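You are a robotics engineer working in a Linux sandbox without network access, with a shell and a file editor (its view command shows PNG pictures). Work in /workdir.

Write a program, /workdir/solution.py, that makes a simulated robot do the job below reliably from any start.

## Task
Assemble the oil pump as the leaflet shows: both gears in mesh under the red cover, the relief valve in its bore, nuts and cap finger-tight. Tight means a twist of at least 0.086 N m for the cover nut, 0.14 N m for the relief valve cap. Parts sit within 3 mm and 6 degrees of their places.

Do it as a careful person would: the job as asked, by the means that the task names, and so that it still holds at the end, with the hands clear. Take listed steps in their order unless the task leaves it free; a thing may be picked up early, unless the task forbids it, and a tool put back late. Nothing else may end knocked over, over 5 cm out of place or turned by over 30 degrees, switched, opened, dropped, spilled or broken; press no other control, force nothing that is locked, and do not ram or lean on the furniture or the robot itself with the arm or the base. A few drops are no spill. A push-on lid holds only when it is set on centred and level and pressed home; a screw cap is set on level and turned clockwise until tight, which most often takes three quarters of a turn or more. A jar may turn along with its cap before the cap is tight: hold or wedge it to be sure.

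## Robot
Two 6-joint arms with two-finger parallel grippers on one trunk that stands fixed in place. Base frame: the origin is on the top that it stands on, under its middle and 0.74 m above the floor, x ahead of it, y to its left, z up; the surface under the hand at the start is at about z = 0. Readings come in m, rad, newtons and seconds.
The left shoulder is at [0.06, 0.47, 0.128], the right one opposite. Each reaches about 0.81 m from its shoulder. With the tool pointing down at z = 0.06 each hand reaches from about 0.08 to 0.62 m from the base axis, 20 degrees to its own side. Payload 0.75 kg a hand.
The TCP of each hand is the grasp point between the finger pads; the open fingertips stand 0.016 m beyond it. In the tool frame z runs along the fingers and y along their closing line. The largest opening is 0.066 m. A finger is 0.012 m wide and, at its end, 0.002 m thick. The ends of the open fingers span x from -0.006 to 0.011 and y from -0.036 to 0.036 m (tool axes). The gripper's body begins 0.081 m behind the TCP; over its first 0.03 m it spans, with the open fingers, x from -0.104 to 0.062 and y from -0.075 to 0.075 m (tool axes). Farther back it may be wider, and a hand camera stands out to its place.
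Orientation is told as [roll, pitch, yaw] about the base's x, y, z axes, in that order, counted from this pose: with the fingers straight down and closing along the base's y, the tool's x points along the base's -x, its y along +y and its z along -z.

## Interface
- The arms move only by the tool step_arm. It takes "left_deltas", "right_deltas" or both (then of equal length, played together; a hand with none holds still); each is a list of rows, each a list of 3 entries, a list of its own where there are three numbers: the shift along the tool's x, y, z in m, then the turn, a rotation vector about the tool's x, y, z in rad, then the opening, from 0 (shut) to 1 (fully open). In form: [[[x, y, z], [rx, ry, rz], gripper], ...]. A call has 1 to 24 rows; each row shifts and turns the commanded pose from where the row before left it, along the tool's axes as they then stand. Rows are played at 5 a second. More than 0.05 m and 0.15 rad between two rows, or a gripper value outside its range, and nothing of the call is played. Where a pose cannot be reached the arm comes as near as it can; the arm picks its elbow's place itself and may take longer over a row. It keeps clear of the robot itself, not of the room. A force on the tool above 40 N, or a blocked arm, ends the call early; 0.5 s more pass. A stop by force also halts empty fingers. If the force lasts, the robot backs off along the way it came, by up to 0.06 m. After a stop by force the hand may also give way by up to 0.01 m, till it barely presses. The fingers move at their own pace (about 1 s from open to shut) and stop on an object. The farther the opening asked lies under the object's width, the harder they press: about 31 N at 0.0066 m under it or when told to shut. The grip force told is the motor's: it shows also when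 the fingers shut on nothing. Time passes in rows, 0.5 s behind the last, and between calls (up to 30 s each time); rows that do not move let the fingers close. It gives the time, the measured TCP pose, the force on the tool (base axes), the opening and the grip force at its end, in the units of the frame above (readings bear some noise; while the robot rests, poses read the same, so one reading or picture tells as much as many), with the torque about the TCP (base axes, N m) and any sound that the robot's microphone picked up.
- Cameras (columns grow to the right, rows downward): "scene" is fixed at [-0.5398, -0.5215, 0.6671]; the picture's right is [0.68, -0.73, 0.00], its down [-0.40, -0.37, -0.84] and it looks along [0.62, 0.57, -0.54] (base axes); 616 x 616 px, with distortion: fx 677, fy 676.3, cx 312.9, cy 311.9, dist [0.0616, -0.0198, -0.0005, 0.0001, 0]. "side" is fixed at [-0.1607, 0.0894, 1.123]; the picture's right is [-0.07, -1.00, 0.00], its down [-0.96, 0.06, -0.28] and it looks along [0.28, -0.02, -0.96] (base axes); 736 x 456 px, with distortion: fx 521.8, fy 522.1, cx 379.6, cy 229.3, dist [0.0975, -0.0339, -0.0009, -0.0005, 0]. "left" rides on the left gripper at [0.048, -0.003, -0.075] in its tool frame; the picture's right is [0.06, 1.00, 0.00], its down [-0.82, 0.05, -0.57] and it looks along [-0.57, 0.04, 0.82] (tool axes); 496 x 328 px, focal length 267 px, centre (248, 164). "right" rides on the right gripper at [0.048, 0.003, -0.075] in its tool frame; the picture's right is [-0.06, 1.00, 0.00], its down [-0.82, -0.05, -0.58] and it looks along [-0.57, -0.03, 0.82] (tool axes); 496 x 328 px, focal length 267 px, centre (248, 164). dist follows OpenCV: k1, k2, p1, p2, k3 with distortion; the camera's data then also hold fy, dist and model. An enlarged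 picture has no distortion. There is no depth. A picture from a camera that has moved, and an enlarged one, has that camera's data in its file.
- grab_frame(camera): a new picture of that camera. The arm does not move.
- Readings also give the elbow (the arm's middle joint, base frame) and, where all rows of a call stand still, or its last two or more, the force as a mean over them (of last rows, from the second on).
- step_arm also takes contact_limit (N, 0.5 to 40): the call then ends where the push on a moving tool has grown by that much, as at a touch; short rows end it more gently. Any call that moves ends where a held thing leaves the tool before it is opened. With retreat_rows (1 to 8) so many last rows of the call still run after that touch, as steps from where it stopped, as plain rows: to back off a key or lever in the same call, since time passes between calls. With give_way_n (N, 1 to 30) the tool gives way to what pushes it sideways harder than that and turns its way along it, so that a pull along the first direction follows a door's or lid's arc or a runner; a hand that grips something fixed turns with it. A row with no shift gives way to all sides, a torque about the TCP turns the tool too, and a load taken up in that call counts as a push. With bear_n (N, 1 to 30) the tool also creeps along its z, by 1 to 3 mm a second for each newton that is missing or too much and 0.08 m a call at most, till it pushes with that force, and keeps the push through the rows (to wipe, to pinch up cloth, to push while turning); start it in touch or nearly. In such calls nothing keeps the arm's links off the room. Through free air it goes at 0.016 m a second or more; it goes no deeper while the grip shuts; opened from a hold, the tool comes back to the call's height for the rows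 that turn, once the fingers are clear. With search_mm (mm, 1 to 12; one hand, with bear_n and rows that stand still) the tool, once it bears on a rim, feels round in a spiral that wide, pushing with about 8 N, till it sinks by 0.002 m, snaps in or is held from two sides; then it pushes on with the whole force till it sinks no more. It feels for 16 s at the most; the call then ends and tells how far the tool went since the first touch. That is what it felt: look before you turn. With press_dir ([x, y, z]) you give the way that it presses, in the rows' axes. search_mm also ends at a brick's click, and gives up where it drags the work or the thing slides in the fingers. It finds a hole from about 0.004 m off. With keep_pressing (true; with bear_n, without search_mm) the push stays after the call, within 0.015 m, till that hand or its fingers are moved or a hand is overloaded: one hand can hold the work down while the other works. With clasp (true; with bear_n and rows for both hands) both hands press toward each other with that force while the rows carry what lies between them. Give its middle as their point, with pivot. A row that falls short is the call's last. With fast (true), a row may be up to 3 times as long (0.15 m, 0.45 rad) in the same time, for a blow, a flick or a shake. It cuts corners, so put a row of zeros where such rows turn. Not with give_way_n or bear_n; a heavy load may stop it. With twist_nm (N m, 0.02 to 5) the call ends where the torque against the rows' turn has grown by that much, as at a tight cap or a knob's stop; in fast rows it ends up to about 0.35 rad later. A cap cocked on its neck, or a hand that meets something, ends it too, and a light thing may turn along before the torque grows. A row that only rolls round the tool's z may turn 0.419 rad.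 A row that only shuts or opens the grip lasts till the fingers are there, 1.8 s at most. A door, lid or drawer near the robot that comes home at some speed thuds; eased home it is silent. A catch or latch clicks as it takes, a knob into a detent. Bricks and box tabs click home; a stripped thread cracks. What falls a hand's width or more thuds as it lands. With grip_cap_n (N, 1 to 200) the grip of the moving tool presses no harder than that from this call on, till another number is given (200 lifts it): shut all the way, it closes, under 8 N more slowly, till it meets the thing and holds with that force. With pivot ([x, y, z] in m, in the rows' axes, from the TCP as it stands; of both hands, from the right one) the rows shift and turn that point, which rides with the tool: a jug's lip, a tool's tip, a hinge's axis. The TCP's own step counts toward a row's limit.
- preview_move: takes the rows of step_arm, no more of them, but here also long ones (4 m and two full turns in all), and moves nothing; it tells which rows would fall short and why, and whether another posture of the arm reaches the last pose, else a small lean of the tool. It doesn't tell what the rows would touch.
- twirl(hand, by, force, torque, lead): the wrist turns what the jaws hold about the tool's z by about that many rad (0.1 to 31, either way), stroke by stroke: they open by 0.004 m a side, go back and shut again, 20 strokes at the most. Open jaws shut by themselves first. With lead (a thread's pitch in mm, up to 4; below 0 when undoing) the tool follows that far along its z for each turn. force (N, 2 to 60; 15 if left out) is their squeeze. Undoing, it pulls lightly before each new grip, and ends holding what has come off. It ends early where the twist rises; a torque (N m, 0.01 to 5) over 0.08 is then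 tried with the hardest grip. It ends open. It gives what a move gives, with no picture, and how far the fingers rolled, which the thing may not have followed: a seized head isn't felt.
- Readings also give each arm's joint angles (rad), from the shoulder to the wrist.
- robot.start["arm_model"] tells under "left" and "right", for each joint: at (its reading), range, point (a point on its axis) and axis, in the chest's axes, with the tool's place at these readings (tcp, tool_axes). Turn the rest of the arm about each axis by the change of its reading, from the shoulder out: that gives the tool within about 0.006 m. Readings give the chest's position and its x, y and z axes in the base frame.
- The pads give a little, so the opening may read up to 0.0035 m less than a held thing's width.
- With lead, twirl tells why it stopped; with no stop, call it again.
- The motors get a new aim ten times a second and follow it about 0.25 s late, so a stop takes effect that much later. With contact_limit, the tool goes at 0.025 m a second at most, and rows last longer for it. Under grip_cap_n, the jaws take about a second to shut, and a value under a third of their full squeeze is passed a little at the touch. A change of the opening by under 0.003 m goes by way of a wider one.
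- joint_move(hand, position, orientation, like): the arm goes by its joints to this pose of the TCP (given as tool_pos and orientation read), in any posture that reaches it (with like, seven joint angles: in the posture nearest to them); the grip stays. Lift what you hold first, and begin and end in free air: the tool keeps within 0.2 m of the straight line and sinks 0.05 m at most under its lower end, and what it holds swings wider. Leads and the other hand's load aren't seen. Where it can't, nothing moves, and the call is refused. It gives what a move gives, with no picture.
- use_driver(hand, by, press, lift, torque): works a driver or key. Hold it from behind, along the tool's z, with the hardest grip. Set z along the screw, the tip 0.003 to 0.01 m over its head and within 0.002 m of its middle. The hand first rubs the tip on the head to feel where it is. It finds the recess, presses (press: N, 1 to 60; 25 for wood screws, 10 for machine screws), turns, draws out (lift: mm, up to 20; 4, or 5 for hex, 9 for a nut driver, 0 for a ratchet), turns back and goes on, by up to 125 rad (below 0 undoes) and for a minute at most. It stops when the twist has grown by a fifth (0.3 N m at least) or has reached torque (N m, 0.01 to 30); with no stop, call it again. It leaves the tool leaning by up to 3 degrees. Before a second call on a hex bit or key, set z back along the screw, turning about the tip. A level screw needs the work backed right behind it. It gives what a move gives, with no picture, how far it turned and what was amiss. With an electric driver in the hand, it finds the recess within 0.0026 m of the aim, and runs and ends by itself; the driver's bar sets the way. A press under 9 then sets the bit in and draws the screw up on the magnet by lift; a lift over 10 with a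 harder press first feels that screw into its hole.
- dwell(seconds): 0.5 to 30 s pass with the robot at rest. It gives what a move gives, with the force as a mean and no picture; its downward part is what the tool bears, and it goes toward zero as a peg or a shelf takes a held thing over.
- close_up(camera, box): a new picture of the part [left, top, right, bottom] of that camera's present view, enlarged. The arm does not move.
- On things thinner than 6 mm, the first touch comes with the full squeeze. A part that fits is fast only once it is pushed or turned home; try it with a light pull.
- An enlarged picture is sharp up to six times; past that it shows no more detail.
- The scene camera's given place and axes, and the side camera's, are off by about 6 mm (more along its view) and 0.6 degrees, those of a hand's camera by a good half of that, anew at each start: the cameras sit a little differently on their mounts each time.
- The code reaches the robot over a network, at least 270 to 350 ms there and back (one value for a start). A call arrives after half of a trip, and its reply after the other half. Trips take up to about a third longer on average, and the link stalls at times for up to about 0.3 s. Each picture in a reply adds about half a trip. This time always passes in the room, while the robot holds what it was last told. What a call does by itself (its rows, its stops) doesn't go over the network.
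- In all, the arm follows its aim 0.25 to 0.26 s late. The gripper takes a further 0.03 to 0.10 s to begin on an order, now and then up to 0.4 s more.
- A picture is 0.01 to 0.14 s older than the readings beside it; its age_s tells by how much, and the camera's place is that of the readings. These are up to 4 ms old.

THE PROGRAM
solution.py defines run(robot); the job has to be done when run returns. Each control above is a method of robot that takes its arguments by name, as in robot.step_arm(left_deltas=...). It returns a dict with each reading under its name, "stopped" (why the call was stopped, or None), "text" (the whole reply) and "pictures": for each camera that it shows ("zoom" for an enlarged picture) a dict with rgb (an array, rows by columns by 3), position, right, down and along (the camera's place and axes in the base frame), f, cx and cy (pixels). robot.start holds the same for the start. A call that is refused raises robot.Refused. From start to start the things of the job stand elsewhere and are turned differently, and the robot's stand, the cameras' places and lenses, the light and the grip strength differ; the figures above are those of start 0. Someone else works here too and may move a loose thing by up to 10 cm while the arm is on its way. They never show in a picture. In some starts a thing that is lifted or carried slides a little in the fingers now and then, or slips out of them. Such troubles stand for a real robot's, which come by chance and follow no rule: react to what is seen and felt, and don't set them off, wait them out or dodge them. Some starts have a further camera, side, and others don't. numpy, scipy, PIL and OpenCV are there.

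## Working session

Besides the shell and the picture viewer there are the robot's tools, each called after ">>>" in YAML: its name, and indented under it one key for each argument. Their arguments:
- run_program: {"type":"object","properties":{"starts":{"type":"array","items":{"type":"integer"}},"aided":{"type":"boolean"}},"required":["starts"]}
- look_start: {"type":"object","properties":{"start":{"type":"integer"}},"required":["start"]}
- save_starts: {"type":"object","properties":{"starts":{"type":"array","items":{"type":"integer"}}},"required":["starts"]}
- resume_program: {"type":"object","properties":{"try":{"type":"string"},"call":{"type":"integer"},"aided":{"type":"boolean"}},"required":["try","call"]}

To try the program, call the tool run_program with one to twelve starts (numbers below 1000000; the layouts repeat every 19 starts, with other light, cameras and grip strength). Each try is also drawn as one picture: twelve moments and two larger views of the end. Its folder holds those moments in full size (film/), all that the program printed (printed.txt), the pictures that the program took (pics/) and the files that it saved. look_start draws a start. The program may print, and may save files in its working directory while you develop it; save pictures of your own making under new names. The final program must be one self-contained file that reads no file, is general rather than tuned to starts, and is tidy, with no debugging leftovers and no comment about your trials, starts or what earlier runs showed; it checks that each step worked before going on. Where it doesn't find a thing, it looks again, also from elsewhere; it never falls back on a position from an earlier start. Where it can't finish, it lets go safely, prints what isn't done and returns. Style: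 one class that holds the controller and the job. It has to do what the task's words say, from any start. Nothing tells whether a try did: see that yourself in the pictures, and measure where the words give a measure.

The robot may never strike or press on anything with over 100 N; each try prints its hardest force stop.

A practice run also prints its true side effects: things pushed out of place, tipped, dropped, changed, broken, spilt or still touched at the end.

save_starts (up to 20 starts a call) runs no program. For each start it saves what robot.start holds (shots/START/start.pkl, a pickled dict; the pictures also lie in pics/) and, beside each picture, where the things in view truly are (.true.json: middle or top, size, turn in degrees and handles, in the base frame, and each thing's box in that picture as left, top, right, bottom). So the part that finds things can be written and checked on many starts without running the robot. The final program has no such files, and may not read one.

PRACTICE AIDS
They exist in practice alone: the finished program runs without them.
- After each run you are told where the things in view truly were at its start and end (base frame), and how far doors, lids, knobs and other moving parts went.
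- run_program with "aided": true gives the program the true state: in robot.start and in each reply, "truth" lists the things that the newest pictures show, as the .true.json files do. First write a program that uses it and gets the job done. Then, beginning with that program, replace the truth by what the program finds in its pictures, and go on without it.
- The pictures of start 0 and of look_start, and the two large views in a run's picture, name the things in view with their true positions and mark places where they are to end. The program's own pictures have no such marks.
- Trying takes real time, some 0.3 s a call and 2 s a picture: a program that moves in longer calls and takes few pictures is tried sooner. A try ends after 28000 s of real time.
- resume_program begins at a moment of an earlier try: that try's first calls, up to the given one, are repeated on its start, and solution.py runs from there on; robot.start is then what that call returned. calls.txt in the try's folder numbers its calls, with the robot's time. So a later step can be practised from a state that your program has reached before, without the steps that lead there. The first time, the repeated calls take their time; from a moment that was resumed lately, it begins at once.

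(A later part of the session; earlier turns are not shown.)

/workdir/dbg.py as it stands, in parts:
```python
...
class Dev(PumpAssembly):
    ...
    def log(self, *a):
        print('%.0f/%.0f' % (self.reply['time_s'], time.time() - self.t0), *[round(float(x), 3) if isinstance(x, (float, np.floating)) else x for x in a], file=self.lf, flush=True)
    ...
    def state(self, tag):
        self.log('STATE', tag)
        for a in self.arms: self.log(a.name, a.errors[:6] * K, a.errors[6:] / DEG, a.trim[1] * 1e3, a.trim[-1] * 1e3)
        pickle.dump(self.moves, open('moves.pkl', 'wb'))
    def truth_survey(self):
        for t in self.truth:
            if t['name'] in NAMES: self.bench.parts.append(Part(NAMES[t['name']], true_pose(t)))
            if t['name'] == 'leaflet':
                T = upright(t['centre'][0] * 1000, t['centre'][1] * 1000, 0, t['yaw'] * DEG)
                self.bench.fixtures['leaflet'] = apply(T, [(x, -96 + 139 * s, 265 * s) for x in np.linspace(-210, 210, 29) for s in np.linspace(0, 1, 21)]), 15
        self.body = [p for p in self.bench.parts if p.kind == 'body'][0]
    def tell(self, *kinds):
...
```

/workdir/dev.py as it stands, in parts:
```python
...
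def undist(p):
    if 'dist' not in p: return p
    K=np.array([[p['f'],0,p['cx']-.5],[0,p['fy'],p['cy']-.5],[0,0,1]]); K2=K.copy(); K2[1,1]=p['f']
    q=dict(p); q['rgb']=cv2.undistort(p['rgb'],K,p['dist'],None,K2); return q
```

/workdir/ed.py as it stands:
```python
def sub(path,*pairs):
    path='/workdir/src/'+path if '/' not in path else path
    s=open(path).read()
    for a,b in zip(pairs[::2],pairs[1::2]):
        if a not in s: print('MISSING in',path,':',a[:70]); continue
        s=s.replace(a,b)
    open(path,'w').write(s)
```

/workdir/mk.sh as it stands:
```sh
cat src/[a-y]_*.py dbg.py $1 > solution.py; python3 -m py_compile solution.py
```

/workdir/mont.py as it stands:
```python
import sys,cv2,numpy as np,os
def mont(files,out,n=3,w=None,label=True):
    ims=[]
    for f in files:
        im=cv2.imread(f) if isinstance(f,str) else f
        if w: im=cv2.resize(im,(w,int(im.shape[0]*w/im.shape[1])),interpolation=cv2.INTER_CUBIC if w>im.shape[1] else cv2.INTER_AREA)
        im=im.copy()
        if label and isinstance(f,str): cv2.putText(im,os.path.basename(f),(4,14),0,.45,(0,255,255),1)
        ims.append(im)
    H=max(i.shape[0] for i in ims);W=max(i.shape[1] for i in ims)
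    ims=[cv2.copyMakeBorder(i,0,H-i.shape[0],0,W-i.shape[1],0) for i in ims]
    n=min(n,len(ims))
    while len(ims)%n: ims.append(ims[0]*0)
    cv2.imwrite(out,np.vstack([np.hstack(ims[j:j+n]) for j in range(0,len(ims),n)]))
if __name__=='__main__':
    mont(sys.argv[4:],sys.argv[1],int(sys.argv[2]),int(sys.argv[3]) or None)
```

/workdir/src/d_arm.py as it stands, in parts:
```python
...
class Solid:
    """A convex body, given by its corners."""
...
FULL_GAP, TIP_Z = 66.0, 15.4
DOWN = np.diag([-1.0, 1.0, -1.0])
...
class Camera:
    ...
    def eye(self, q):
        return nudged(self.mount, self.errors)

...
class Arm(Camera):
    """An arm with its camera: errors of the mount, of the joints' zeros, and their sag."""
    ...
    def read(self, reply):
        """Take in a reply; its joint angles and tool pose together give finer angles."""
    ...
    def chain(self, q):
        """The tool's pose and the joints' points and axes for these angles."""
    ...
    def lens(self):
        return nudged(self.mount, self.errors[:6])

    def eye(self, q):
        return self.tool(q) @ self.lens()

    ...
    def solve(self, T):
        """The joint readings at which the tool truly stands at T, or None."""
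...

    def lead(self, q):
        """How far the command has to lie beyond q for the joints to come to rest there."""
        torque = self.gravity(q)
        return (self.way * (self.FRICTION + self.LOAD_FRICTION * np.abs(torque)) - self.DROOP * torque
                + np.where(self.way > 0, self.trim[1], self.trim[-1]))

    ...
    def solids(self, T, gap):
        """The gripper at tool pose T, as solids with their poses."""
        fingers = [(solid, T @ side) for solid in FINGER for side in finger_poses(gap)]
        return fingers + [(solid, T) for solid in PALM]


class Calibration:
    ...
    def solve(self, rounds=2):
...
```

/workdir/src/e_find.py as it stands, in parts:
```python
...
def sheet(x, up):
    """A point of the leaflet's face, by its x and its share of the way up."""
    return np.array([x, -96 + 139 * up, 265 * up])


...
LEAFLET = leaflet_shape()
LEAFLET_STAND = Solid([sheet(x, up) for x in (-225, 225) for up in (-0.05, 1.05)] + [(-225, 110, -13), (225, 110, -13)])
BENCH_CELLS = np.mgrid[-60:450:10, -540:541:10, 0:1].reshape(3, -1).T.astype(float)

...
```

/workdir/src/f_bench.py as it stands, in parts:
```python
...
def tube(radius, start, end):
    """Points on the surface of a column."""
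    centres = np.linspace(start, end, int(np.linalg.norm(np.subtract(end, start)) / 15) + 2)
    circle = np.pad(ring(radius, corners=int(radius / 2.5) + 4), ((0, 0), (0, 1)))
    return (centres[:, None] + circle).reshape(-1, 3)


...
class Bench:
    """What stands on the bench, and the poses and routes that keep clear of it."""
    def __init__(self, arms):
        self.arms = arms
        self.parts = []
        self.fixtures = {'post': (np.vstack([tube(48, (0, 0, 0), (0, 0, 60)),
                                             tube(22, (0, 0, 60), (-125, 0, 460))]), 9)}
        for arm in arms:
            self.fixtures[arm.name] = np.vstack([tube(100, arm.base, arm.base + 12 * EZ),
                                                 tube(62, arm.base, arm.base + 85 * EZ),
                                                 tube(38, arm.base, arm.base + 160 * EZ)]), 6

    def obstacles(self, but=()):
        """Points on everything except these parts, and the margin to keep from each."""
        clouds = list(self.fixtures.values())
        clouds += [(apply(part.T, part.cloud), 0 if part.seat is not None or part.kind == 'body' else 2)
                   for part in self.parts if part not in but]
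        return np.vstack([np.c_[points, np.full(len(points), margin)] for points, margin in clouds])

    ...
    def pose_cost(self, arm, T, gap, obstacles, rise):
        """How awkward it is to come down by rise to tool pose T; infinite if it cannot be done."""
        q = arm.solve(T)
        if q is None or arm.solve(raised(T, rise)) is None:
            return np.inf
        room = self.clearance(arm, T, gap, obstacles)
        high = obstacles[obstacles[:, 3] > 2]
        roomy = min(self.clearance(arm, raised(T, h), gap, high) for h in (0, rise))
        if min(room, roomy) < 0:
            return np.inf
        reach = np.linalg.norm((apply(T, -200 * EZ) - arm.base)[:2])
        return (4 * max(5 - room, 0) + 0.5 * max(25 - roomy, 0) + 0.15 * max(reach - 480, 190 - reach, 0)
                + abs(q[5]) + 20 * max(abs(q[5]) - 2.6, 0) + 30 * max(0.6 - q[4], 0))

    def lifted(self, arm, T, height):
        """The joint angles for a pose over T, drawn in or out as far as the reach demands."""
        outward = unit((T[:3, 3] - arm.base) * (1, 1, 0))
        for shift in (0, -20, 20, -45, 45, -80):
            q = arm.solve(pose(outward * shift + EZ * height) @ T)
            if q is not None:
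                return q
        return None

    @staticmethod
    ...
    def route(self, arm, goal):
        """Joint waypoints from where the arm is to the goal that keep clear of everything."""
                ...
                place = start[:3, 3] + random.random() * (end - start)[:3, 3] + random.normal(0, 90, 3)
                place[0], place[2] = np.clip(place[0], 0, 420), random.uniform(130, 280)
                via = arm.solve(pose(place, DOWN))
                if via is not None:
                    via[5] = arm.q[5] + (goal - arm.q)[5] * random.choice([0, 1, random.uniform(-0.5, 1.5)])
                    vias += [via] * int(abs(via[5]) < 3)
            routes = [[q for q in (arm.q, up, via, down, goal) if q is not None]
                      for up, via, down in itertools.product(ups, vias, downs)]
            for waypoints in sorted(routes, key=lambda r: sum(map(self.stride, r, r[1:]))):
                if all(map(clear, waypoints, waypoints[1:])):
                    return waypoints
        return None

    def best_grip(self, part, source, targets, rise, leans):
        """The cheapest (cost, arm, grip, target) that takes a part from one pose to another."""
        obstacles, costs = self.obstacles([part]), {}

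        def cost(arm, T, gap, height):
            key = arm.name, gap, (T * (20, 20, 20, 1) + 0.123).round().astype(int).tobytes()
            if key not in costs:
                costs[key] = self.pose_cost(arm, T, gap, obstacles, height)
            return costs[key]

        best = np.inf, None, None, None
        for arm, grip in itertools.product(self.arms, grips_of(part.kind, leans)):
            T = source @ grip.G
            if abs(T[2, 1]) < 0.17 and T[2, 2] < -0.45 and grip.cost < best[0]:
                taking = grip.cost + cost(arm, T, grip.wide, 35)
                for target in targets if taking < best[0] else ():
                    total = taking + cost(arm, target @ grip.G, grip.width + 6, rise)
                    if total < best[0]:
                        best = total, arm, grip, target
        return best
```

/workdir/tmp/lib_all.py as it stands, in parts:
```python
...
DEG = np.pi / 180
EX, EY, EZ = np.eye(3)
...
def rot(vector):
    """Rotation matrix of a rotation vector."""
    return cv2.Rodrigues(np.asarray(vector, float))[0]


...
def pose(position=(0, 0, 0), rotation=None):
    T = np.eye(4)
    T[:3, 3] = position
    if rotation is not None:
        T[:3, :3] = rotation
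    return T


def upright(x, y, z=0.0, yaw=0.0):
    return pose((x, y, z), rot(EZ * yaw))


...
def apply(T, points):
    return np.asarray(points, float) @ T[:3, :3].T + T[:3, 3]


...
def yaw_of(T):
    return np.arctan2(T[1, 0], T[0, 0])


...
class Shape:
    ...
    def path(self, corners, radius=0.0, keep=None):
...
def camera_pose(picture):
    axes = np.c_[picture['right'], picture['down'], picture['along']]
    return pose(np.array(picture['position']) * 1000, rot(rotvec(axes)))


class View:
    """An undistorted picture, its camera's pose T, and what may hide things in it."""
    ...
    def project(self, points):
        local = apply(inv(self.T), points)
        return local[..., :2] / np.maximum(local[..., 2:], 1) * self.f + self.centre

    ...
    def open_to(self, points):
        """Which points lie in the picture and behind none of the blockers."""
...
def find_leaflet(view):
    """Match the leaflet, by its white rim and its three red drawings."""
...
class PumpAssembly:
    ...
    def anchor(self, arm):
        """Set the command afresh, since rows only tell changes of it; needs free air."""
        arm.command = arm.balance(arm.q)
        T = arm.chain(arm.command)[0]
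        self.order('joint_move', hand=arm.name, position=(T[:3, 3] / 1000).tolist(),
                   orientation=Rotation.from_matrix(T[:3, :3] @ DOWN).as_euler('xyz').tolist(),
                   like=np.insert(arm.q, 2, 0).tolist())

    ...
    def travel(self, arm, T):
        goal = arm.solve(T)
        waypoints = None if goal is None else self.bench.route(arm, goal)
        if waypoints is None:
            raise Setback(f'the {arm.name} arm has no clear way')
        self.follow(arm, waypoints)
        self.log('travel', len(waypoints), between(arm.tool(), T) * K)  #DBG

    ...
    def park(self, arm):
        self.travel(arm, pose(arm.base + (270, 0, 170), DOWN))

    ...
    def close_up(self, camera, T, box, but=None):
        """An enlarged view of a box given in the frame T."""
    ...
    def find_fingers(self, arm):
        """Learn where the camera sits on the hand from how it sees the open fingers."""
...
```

>>> save_starts:
  starts: [1001,1502,2003,7777,12345,54321,99999,100000,250001,333333,500000,654321,777777,900001,999999,31337,4242,818,65,40]

```text
shots/1001: start.pkl, pics/000_scene.true.json, pics/000_right.true.json, pics/000_left.true.json, pics/000_side.true.json
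shots/1502: start.pkl, pics/000_scene.true.json, pics/000_right.true.json, pics/000_left.true.json, pics/000_side.true.json
shots/2003: start.pkl, pics/000_scene.true.json, pics/000_right.true.json, pics/000_left.true.json, pics/000_side.true.json
shots/7777: start.pkl, pics/000_scene.true.json, pics/000_right.true.json, pics/000_left.true.json, pics/000_side.true.json
shots/12345: start.pkl, pics/000_scene.true.json, pics/000_right.true.json, pics/000_left.true.json, pics/000_side.true.json
shots/54321: start.pkl, pics/000_scene.true.json, pics/000_right.true.json, pics/000_left.true.json, pics/000_side.true.json
shots/99999: start.pkl, pics/000_scene.true.json, pics/000_right.true.json, pics/000_left.true.json, pics/000_side.true.json
shots/100000: start.pkl, pics/000_scene.true.json, pics/000_right.true.json, pics/000_left.true.json, pics/000_side.true.json
shots/250001: start.pkl, pics/000_scene.true.json, pics/000_right.true.json, pics/000_left.true.json, pics/000_side.true.json
shots/333333: start.pkl, pics/000_scene.true.json, pics/000_right.true.json, pics/000_left.true.json, pics/000_side.true.json
shots/500000: start.pkl, pics/000_scene.true.json, pics/000_right.true.json, pics/000_left.true.json, pics/000_side.true.json
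shots/654321: start.pkl, pics/000_scene.true.json, pics/000_right.true.json, pics/000_left.true.json, pics/000_side.true.json
shots/777777: start.pkl, pics/000_scene.true.json, pics/000_right.true.json, pics/000_left.true.json, pics/000_side.true.json
shots/900001: start.pkl, pics/000_scene.true.json, pics/000_right.true.json, pics/000_left.true.json, pics/000_side.true.json
shots/999999: start.pkl, pics/000_scene.true.json, pics/000_right.true.json, pics/000_left.true.json, pics/000_side.true.json
shots/31337: start.pkl, pics/000_scene.true.json, pics/000_right.true.json, pics/000_left.true.json, pics/000_side.true.json
shots/4242: start.pkl, pics/000_scene.true.json, pics/000_right.true.json, pics/000_left.true.json, pics/000_side.true.json
shots/818: start.pkl, pics/000_scene.true.json, pics/000_right.true.json, pics/000_left.true.json, pics/000_side.true.json
shots/65: start.pkl, pics/000_scene.true.json, pics/000_right.true.json, pics/000_left.true.json, pics/000_side.true.json
shots/40: start.pkl, pics/000_scene.true.json, pics/000_right.true.json, pics/000_left.true.json, pics/000_side.true.json
```

```bash
cd /workdir && cat > t9.py <<'E'
from dev import *
def things(s):
    d={}
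    for c in('side','scene'):
        for t in json.load(open(f'shots/{s}/pics/000_{c}.true.json'))['things']: d[(t['name'],tuple(t['centre']))]=t
    return d
S=[1001, 1502, 2003, 7777, 12345, 54321, 99999, 100000, 250001, 333333, 500000, 654321, 777777, 900001, 999999, 31337, 4242, 818, 65, 40]
ims=[]
for s in S:
    a,b=things(s),things(s%19)
    st=pickle.load(open(f'shots/{s}/start.pkl','rb'))
    r=[]
    for c in('side','scene'):
        p=undist(st['pictures'][c]); m=find_leaflet(View(p,camera_pose(p))); r+=[m.T[:2,3].round(),round(yaw_of(m.T)/DEG),round(m.share,2)]
    print(s,s%19,set(a)^set(b),np.array(st['pictures']['side']['position']),*r)
    ims.append(st['pictures']['side']['rgb'][:,:,::-1])
mont(ims,'tmp/a.jpg',4,480)
E
python3 t9.py
```

```text
1001 13 {('relief plunger', (0.105, -0.329, 0.018)), ('relief spring', (0.214, -0.34, 0.014)), ('relief plunger', (0.105, -0.33, 0.018)), ('relief spring', (0.214, -0.339, 0.014))} [-0.1   0.08  1.13] [439. -48.] -94 0.85 [433. -61.] -95 0.89
1502 1 set() [-0.12 -0.09  1.08] [420.   5.] -96 0.66 [412.  -6.] -97 0.74
2003 8 set() [ 0.42 -0.17  1.01] [-182.  -55.] 97 0.82 [-183.  -30.] 96 0.51
7777 6 set() [-0.16  0.03  1.17] [441.  11.] -82 0.81 [420.   5.] -83 0.83
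12345 14 {('cover nut', (0.021, -0.124, 0.006)), ('pump cover', (0.014, 0.268, 0.013)), ('drive gear', (0.149, 0.016, 0.035)), ('relief spring', (0.047, -0.32, 0.014)), ('relief spring', (0.046, -0.32, 0.014)), ('pump cover', (0.013, 0.268, 0.013)), ('drive gear', (0.149, 0.015, 0.035)), ('leaflet', (0.403, -0.001, 0.133)), ('cover nut', (0.02, -0.124, 0.006))} [-0.14 -0.11  1.06] [405.  -1.] -90 0.84 [391.  -9.] -91 0.89
54321 0 set() [ 0.16 -0.18  1.08] [425.  68.] -99 0.64 [426.  65.] -99 0.67
99999 2 {('cover nut', (0.05, -0.102, 0.006)), ('relief valve cap', (0.274, -0.124, 0.017)), ('relief valve cap', (0.274, -0.123, 0.017)), ('cover nut', (0.05, -0.103, 0.006))} [-0.16 -0.    1.06] [438. -88.] -92 0.68 [436. -97.] -93 0.77
100000 3 set() [0.28 0.06 1.46] [440.  57.] -80 0.66 [444.  63.] -80 0.58
250001 18 set() [0.35 0.05 1.04] [416. 158.] -90 0.65 [408. 155.] -90 0.7
333333 16 set() [ 0.5  -0.4   1.31] [-162.  -81.] 88 0.77 [-158.  -70.] 87 0.58
500000 15 set() [0.08 0.34 0.99] [444.  22.] -87 0.67 [441.  17.] -88 0.65
654321 18 set() [-0.3  -0.16  1.32] [402. 152.] -91 0.69 [395. 141.] -90 0.78
777777 12 set() [-0.08  0.05  1.06] [455. 111.] -91 0.61 [446.  98.] -91 0.59
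900001 9 {('leaflet', (0.438, -0.025, 0.133))} [-0.1  -0.14  1.07] [436. -34.] -94 0.71 [431. -30.] -95 0.73
999999 10 set() [ 0.06 -0.11  1.45] [372. -81.] -89 0.66 [372. -92.] -90 0.76
31337 6 {('leaflet', (0.441, 0.007, 0.133))} [-0.17  0.02  1.17] [445.   6.] -83 0.84 [460.  -0.] -85 0.69
4242 5 set() [-0.07  0.02  1.03] [440.  93.] -88 0.64 [437.  90.] -89 0.75
818 1 {('leaflet', (0.416, -0.002, 0.133))} [0.22 0.04 1.16] [416.  -6.] -97 0.78 [407.  -1.] -96 0.82
65 8 set() [ 0.5  -0.05  1.37] [-181.  -46.] 97 0.73 [232. -92.] 63 0.0
40 2 {('cover nut', (0.05, -0.102, 0.006)), ('relief valve cap', (0.274, -0.124, 0.017)), ('relief valve cap', (0.274, -0.123, 0.017)), ('cover nut', (0.05, -0.103, 0.006))} [-0.25 -0.18  1.39] [430. -87.] -92 0.66 [439. -93.] -93 0.73
```

View /workdir/tmp/a.jpg

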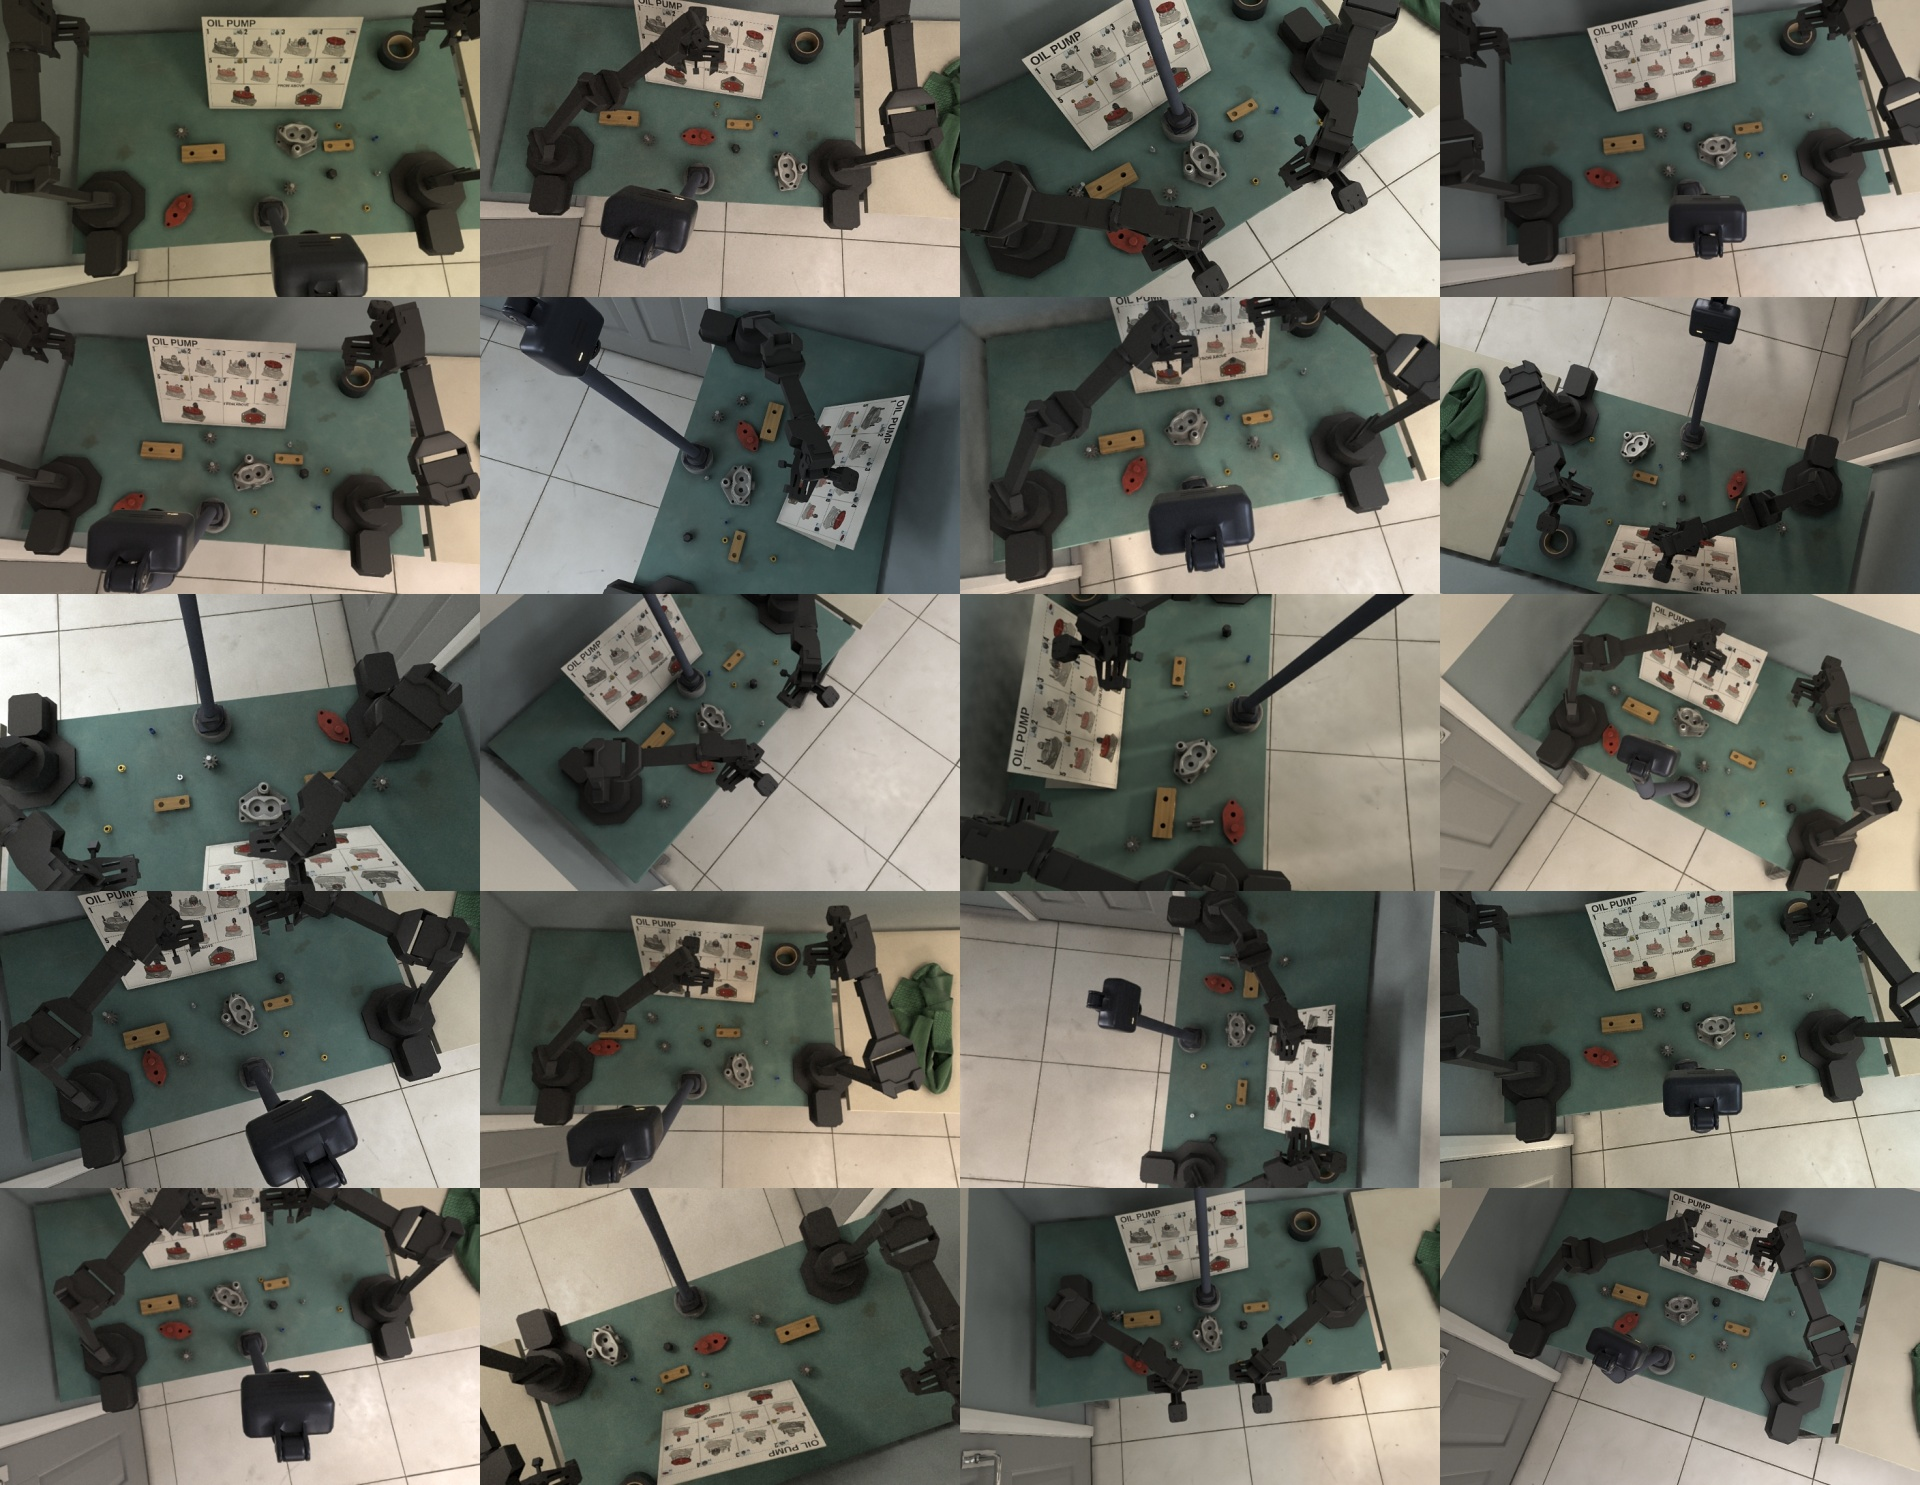

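```bash
cd /workdir && cat > tmp/e.py <<'E'
import sys; sys.path.insert(0,'/workdir')
from ed import sub
sub('d_arm.py','''    def lead(self, q):''','''    def overhang(self, q):
        """How far the elbow sticks out past the end of the bench, where a wall may be."""
        return max(abs(self.chain(q)[1][2, 1]) - abs(self.base[1]) - 95, 0)

    def lead(self, q):''')
sub('f_bench.py','''+ 30 * max(0.6 - q[4], 0))''','''+ 30 * max(0.6 - q[4], 0) + 0.2 * arm.overhang(q))''',
'''        for shift in (0, -20, 20, -45, 45, -80):
            q = arm.solve(pose(outward * shift + EZ * height) @ T)
            if q is not None:
                return q
        return None
''','''        options = []
        for shift in (0, -20, 20, -45, 45, -80):
            q = arm.solve(pose(outward * shift + EZ * height) @ T)
            if q is not None:
                options.append(q)
                if not arm.overhang(q) or height < 50:
                    break
        return min(options, key=arm.overhang, default=None)
''',
'''            for waypoints in sorted(routes, key=lambda r: sum(map(self.stride, r, r[1:]))):
''','''            overhangs = {id(q): arm.overhang(q) / 4 for q in ups + vias + downs if q is not None}
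            for waypoints in sorted(routes, key=lambda r: sum(map(self.stride, r, r[1:])) + max(overhangs[id(q)] for q in r)):
''',
'''    def best_grip(self''','''    def lookouts(self):
        """Poses high over the bench: the arm, the tool's pose and the cells that its camera sees."""
        obstacles, found = self.obstacles(), []
        for arm, bearing, reach, yaw in itertools.product(self.arms, (5, 30, 55, 80), (220, 300, 380), range(0, 360, 45)):
            place = arm.base + rot(-EZ * np.sign(arm.base[1]) * bearing * DEG) @ (reach, 0, 230)
            T = upright(*place, yaw * DEG) @ pose(rotation=DOWN)
            if self.pose_cost(arm, T, FULL_GAP, obstacles, 0) < 8:
                view = View(arm.picture, T @ arm.lens(), arm.solids(T, FULL_GAP)[:4] + self.screens)
                near = np.linalg.norm(BENCH_CELLS - view.T[:3, 3], axis=1) < 480
                found.append((arm, T, near & view.open_to(BENCH_CELLS) & view.open_to(BENCH_CELLS + 70 * EZ)))
        return found

    def best_grip(self''',
'''        self.fixtures = {'post': (np.vstack([tube(48, (0, 0, 0), (0, 0, 60)),
                                             tube(22, (0, 0, 60), (-125, 0, 460))]), 9)}
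        for arm in arms:
            self.fixtures[arm.name] = np.vstack([tube(100, arm.base, arm.base + 12 * EZ),
                                                 tube(62, arm.base, arm.base + 85 * EZ),
                                                 tube(38, arm.base, arm.base + 160 * EZ)]), 6
''','''        self.fixtures = []  # points on the things that stay, and the margin to keep from them
        self.screens = []   # the same things as solids that block the view
        self.add_fixture(tube(48, (0, 0, 0), (0, 0, 60)), 9)
        self.add_fixture(tube(22, (0, 0, 60), (-125, 0, 460)), 9)
        for arm, (radius, height) in itertools.product(arms, ((100, 12), (62, 85), (38, 160))):
            self.add_fixture(tube(radius, arm.base, arm.base + height * EZ), 6)

    def add_fixture(self, points, margin):
        self.fixtures.append((points, margin))
        self.screens.append((Solid(points), np.eye(4)))
''','''        clouds = list(self.fixtures.values())
''','''        clouds = list(self.fixtures)
''')
sub('e_find.py','''LEAFLET_STAND = Solid([sheet(x, up) for x in (-225, 225) for up in (-0.05, 1.05)] + [(-225, 110, -13), (225, 110, -13)])
''','''LEAFLET_POINTS = np.array([point for x in np.linspace(-210, 210, 29) for up in np.linspace(0, 1, 21)
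                           for point in (sheet(x, up), (x, 192 * up - 96, 0))])
''')
E
python3 tmp/e.py
python3 - <<'E'
import re
s=open('/workdir/dbg.py').read()
a=s.index("            if t['name'] == 'leaflet':"); b=s.index("        self.body = [p")
open('/workdir/dbg.py','w').write(s[:a]+s[b:])
E
cat > exp7.py <<'E'
def run(robot):
    j=Dev(robot)
    try: go(j)
    except Exception: traceback.print_exc(); j.log(traceback.format_exc())
    j.state('end')
def go(j):
    ms=[]
    for c in j.watchers:
        h,w=c.picture['rgb'].shape[:2]
        p=j.robot.close_up(camera=c.name,box=[0,0,w,h])['pictures']['zoom']; j.log(c.name,p['rgb'].shape,p['f'],p['cx'],p['cy'],c.picture['f'],c.picture['cx'],c.picture['cy'])
        ms.append(find_leaflet(View(p,c.mount)))
    m=max(ms,key=lambda m:m.share); j.bench.add_fixture(apply(m.T,LEAFLET_POINTS),25); j.log('leaflet',m.T[:3,3],m.share)
    for a in j.arms: j.find_fingers(a); j.anchor(a)
    for a in j.arms: j.park(a)
    out=[]
    def shoot(c,k,cells):
        v=View(c.picture,c.eye(c.q)); px=v.project(np.vstack([cells,cells+70*EZ])); size=v.size/k; tiles=[]
        for i in range(k):
            for n in range(k):
                lo=size*(i,n); hi=lo+size
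                if ((px>lo)&(px<hi)).all(1).sum()>8:
                    box=[int(x) for x in np.r_[np.maximum(lo-2,0),np.minimum(hi+2,v.size)]]
                    r=j.robot.close_up(camera=c.name,box=box); p=dict(r['pictures']['zoom']); p['box']=box; p['rgb']=cv2.imencode('.png',p['rgb'])[1]; tiles.append(p)
        r=j.robot.grab_frame(camera=c.name)
        out.append(dict(name=c.name,q=c.q,reply={k:v for k,v in j.reply.items() if k!='pictures'},tiles=tiles,frame=r['pictures'][c.name],truth=r.get('truth')))
        j.log('shot',c.name,len(tiles)); pickle.dump(out,open('survey.pkl','wb'))
    for c in j.watchers: shoot(c,5,BENCH_CELLS)
    t=time.time(); L=j.bench.lookouts(); j.log('lookouts',len(L),time.time()-t)
    unseen=np.ones(len(BENCH_CELLS),bool); last=None
    for n in range(6):
        a,T,cells=max(L,key=lambda l:(l[2]&unseen).sum()); j.log('station',a.name,T[:3,3],yaw_of(T)/DEG,(cells&unseen).sum(),unseen.sum()); unseen&=~cells
        if last and last is not a: j.park(last)
        last=a; j.travel(a,T); shoot(a,3,BENCH_CELLS[cells])
E
sh mk.sh exp7.py; cat > t8.py <<'E'
from dev import *
for s in(0,2,8):
    st=pickle.load(open(f'shots/{s}/start.pkl','rb')); arms=[Arm(h,st) for h in('left','right')]; b=Bench(arms)
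    p=undist(st['pictures']['side']); m=find_leaflet(View(p,camera_pose(p))); b.add_fixture(apply(m.T,LEAFLET_POINTS),25)
    t=time.time(); L=b.lookouts(); print(len(L),time.time()-t,[len(x[0].planes) for x in b.screens])
    unseen=np.ones(len(BENCH_CELLS),bool)
    for a in arms:
        t=time.time(); w=b.route(a,a.solve(pose(a.base + (270, 0, 170), DOWN))); print(len(w),time.time()-t); a.q=w[-1]
    for n in range(8):
        a,T,cells=max(L,key=lambda l:(l[2]&unseen).sum()); t=time.time(); w=b.route(a,a.solve(T)); print('station',a.name,T[:3,3],yaw_of(T)/DEG,(cells&unseen).sum(),unseen.sum(),w and len(w),time.time()-t); unseen&=~cells
E
python3 t8.py
```

```text
163 1.5137574672698975 [25, 14, 46, 30, 21, 46, 30, 21, 5]
4 0.0123138427734375
4 0.013329029083251953
station right [125.99 -95.77 230.  ] 135.0 1066 5559 4 0.025270938873291016
station left [112.09 174.56 230.  ] -135.0 1016 4493 4 0.02691364288330078
station right [125.99 -95.77 230.  ] -90.00000000000001 588 3477 4 0.02360367774963379
station right [  98.2  -253.34  230.  ] 135.0 554 2889 4 0.02571272850036621
station left [186.19 289.79 230.  ] -135.0 364 2335 4 0.02237701416015625
station right [ 389.09 -280.    230.  ] 89.99999999999999 236 1971 4 0.020977258682250977
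station left [112.09 174.56 230.  ] -45.00000000000001 199 1735 4 0.02798318862915039
station right [  98.2  -253.34  230.  ] 44.99999999999999 144 1536 4 0.026595354080200195
160 1.489748477935791 [25, 14, 46, 30, 21, 46, 30, 21, 5]
4 0.030735492706298828
4 0.026149749755859375
station left [125.99  95.77 230.  ] -135.0 1068 5559 4 0.024074077606201172
station right [ 232.07 -224.25  230.  ] -7.016709298534876e-15 1003 4491 4 0.034783124923706055
station right [ 186.19 -289.79  230.  ] 135.0 657 3488 4 0.02501368522644043
station left [ 98.2  253.34 230.  ] -135.0 552 2831 4 0.025648117065429688
station left [125.99  95.77 230.  ] 89.99999999999999 416 2279 4 0.022105693817138672
station left [389.09 280.   230.  ] -90.00000000000001 236 1863 4 0.020853757858276367
station left [ 98.2  253.34 230.  ] -45.00000000000001 148 1627 4 0.028112173080444336
station left [277.96 158.72 230.  ] 89.99999999999999 138 1479 4 0.017986536026000977
168 1.4840693473815918 [25, 14, 46, 30, 21, 46, 30, 21, 5]
4 0.017781734466552734
4 0.017338991165161133
station right [ 112.09 -174.56  230.  ] 180.0 1076 5559 4 0.021292448043823242
station left [112.09 174.56 230.  ] -135.0 1061 4483 4 0.024460315704345703
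station left [125.99  95.77 230.  ] 44.99999999999999 639 3422 4 0.020795106887817383
station right [ 232.07 -224.25  230.  ] 89.99999999999999 563 2783 4 0.02398514747619629
station left [232.07 224.25 230.  ] 135.0 441 2220 4 0.017681360244750977
station left [438.55 436.88 230.  ] -45.00000000000001 330 1779 4 0.01869940757751465
station right [ 112.09 -174.56  230.  ] 44.99999999999999 240 1449 4 0.025603532791137695
station left [ 98.2  253.34 230.  ] -45.00000000000001 175 1209 4 0.026215076446533203
```

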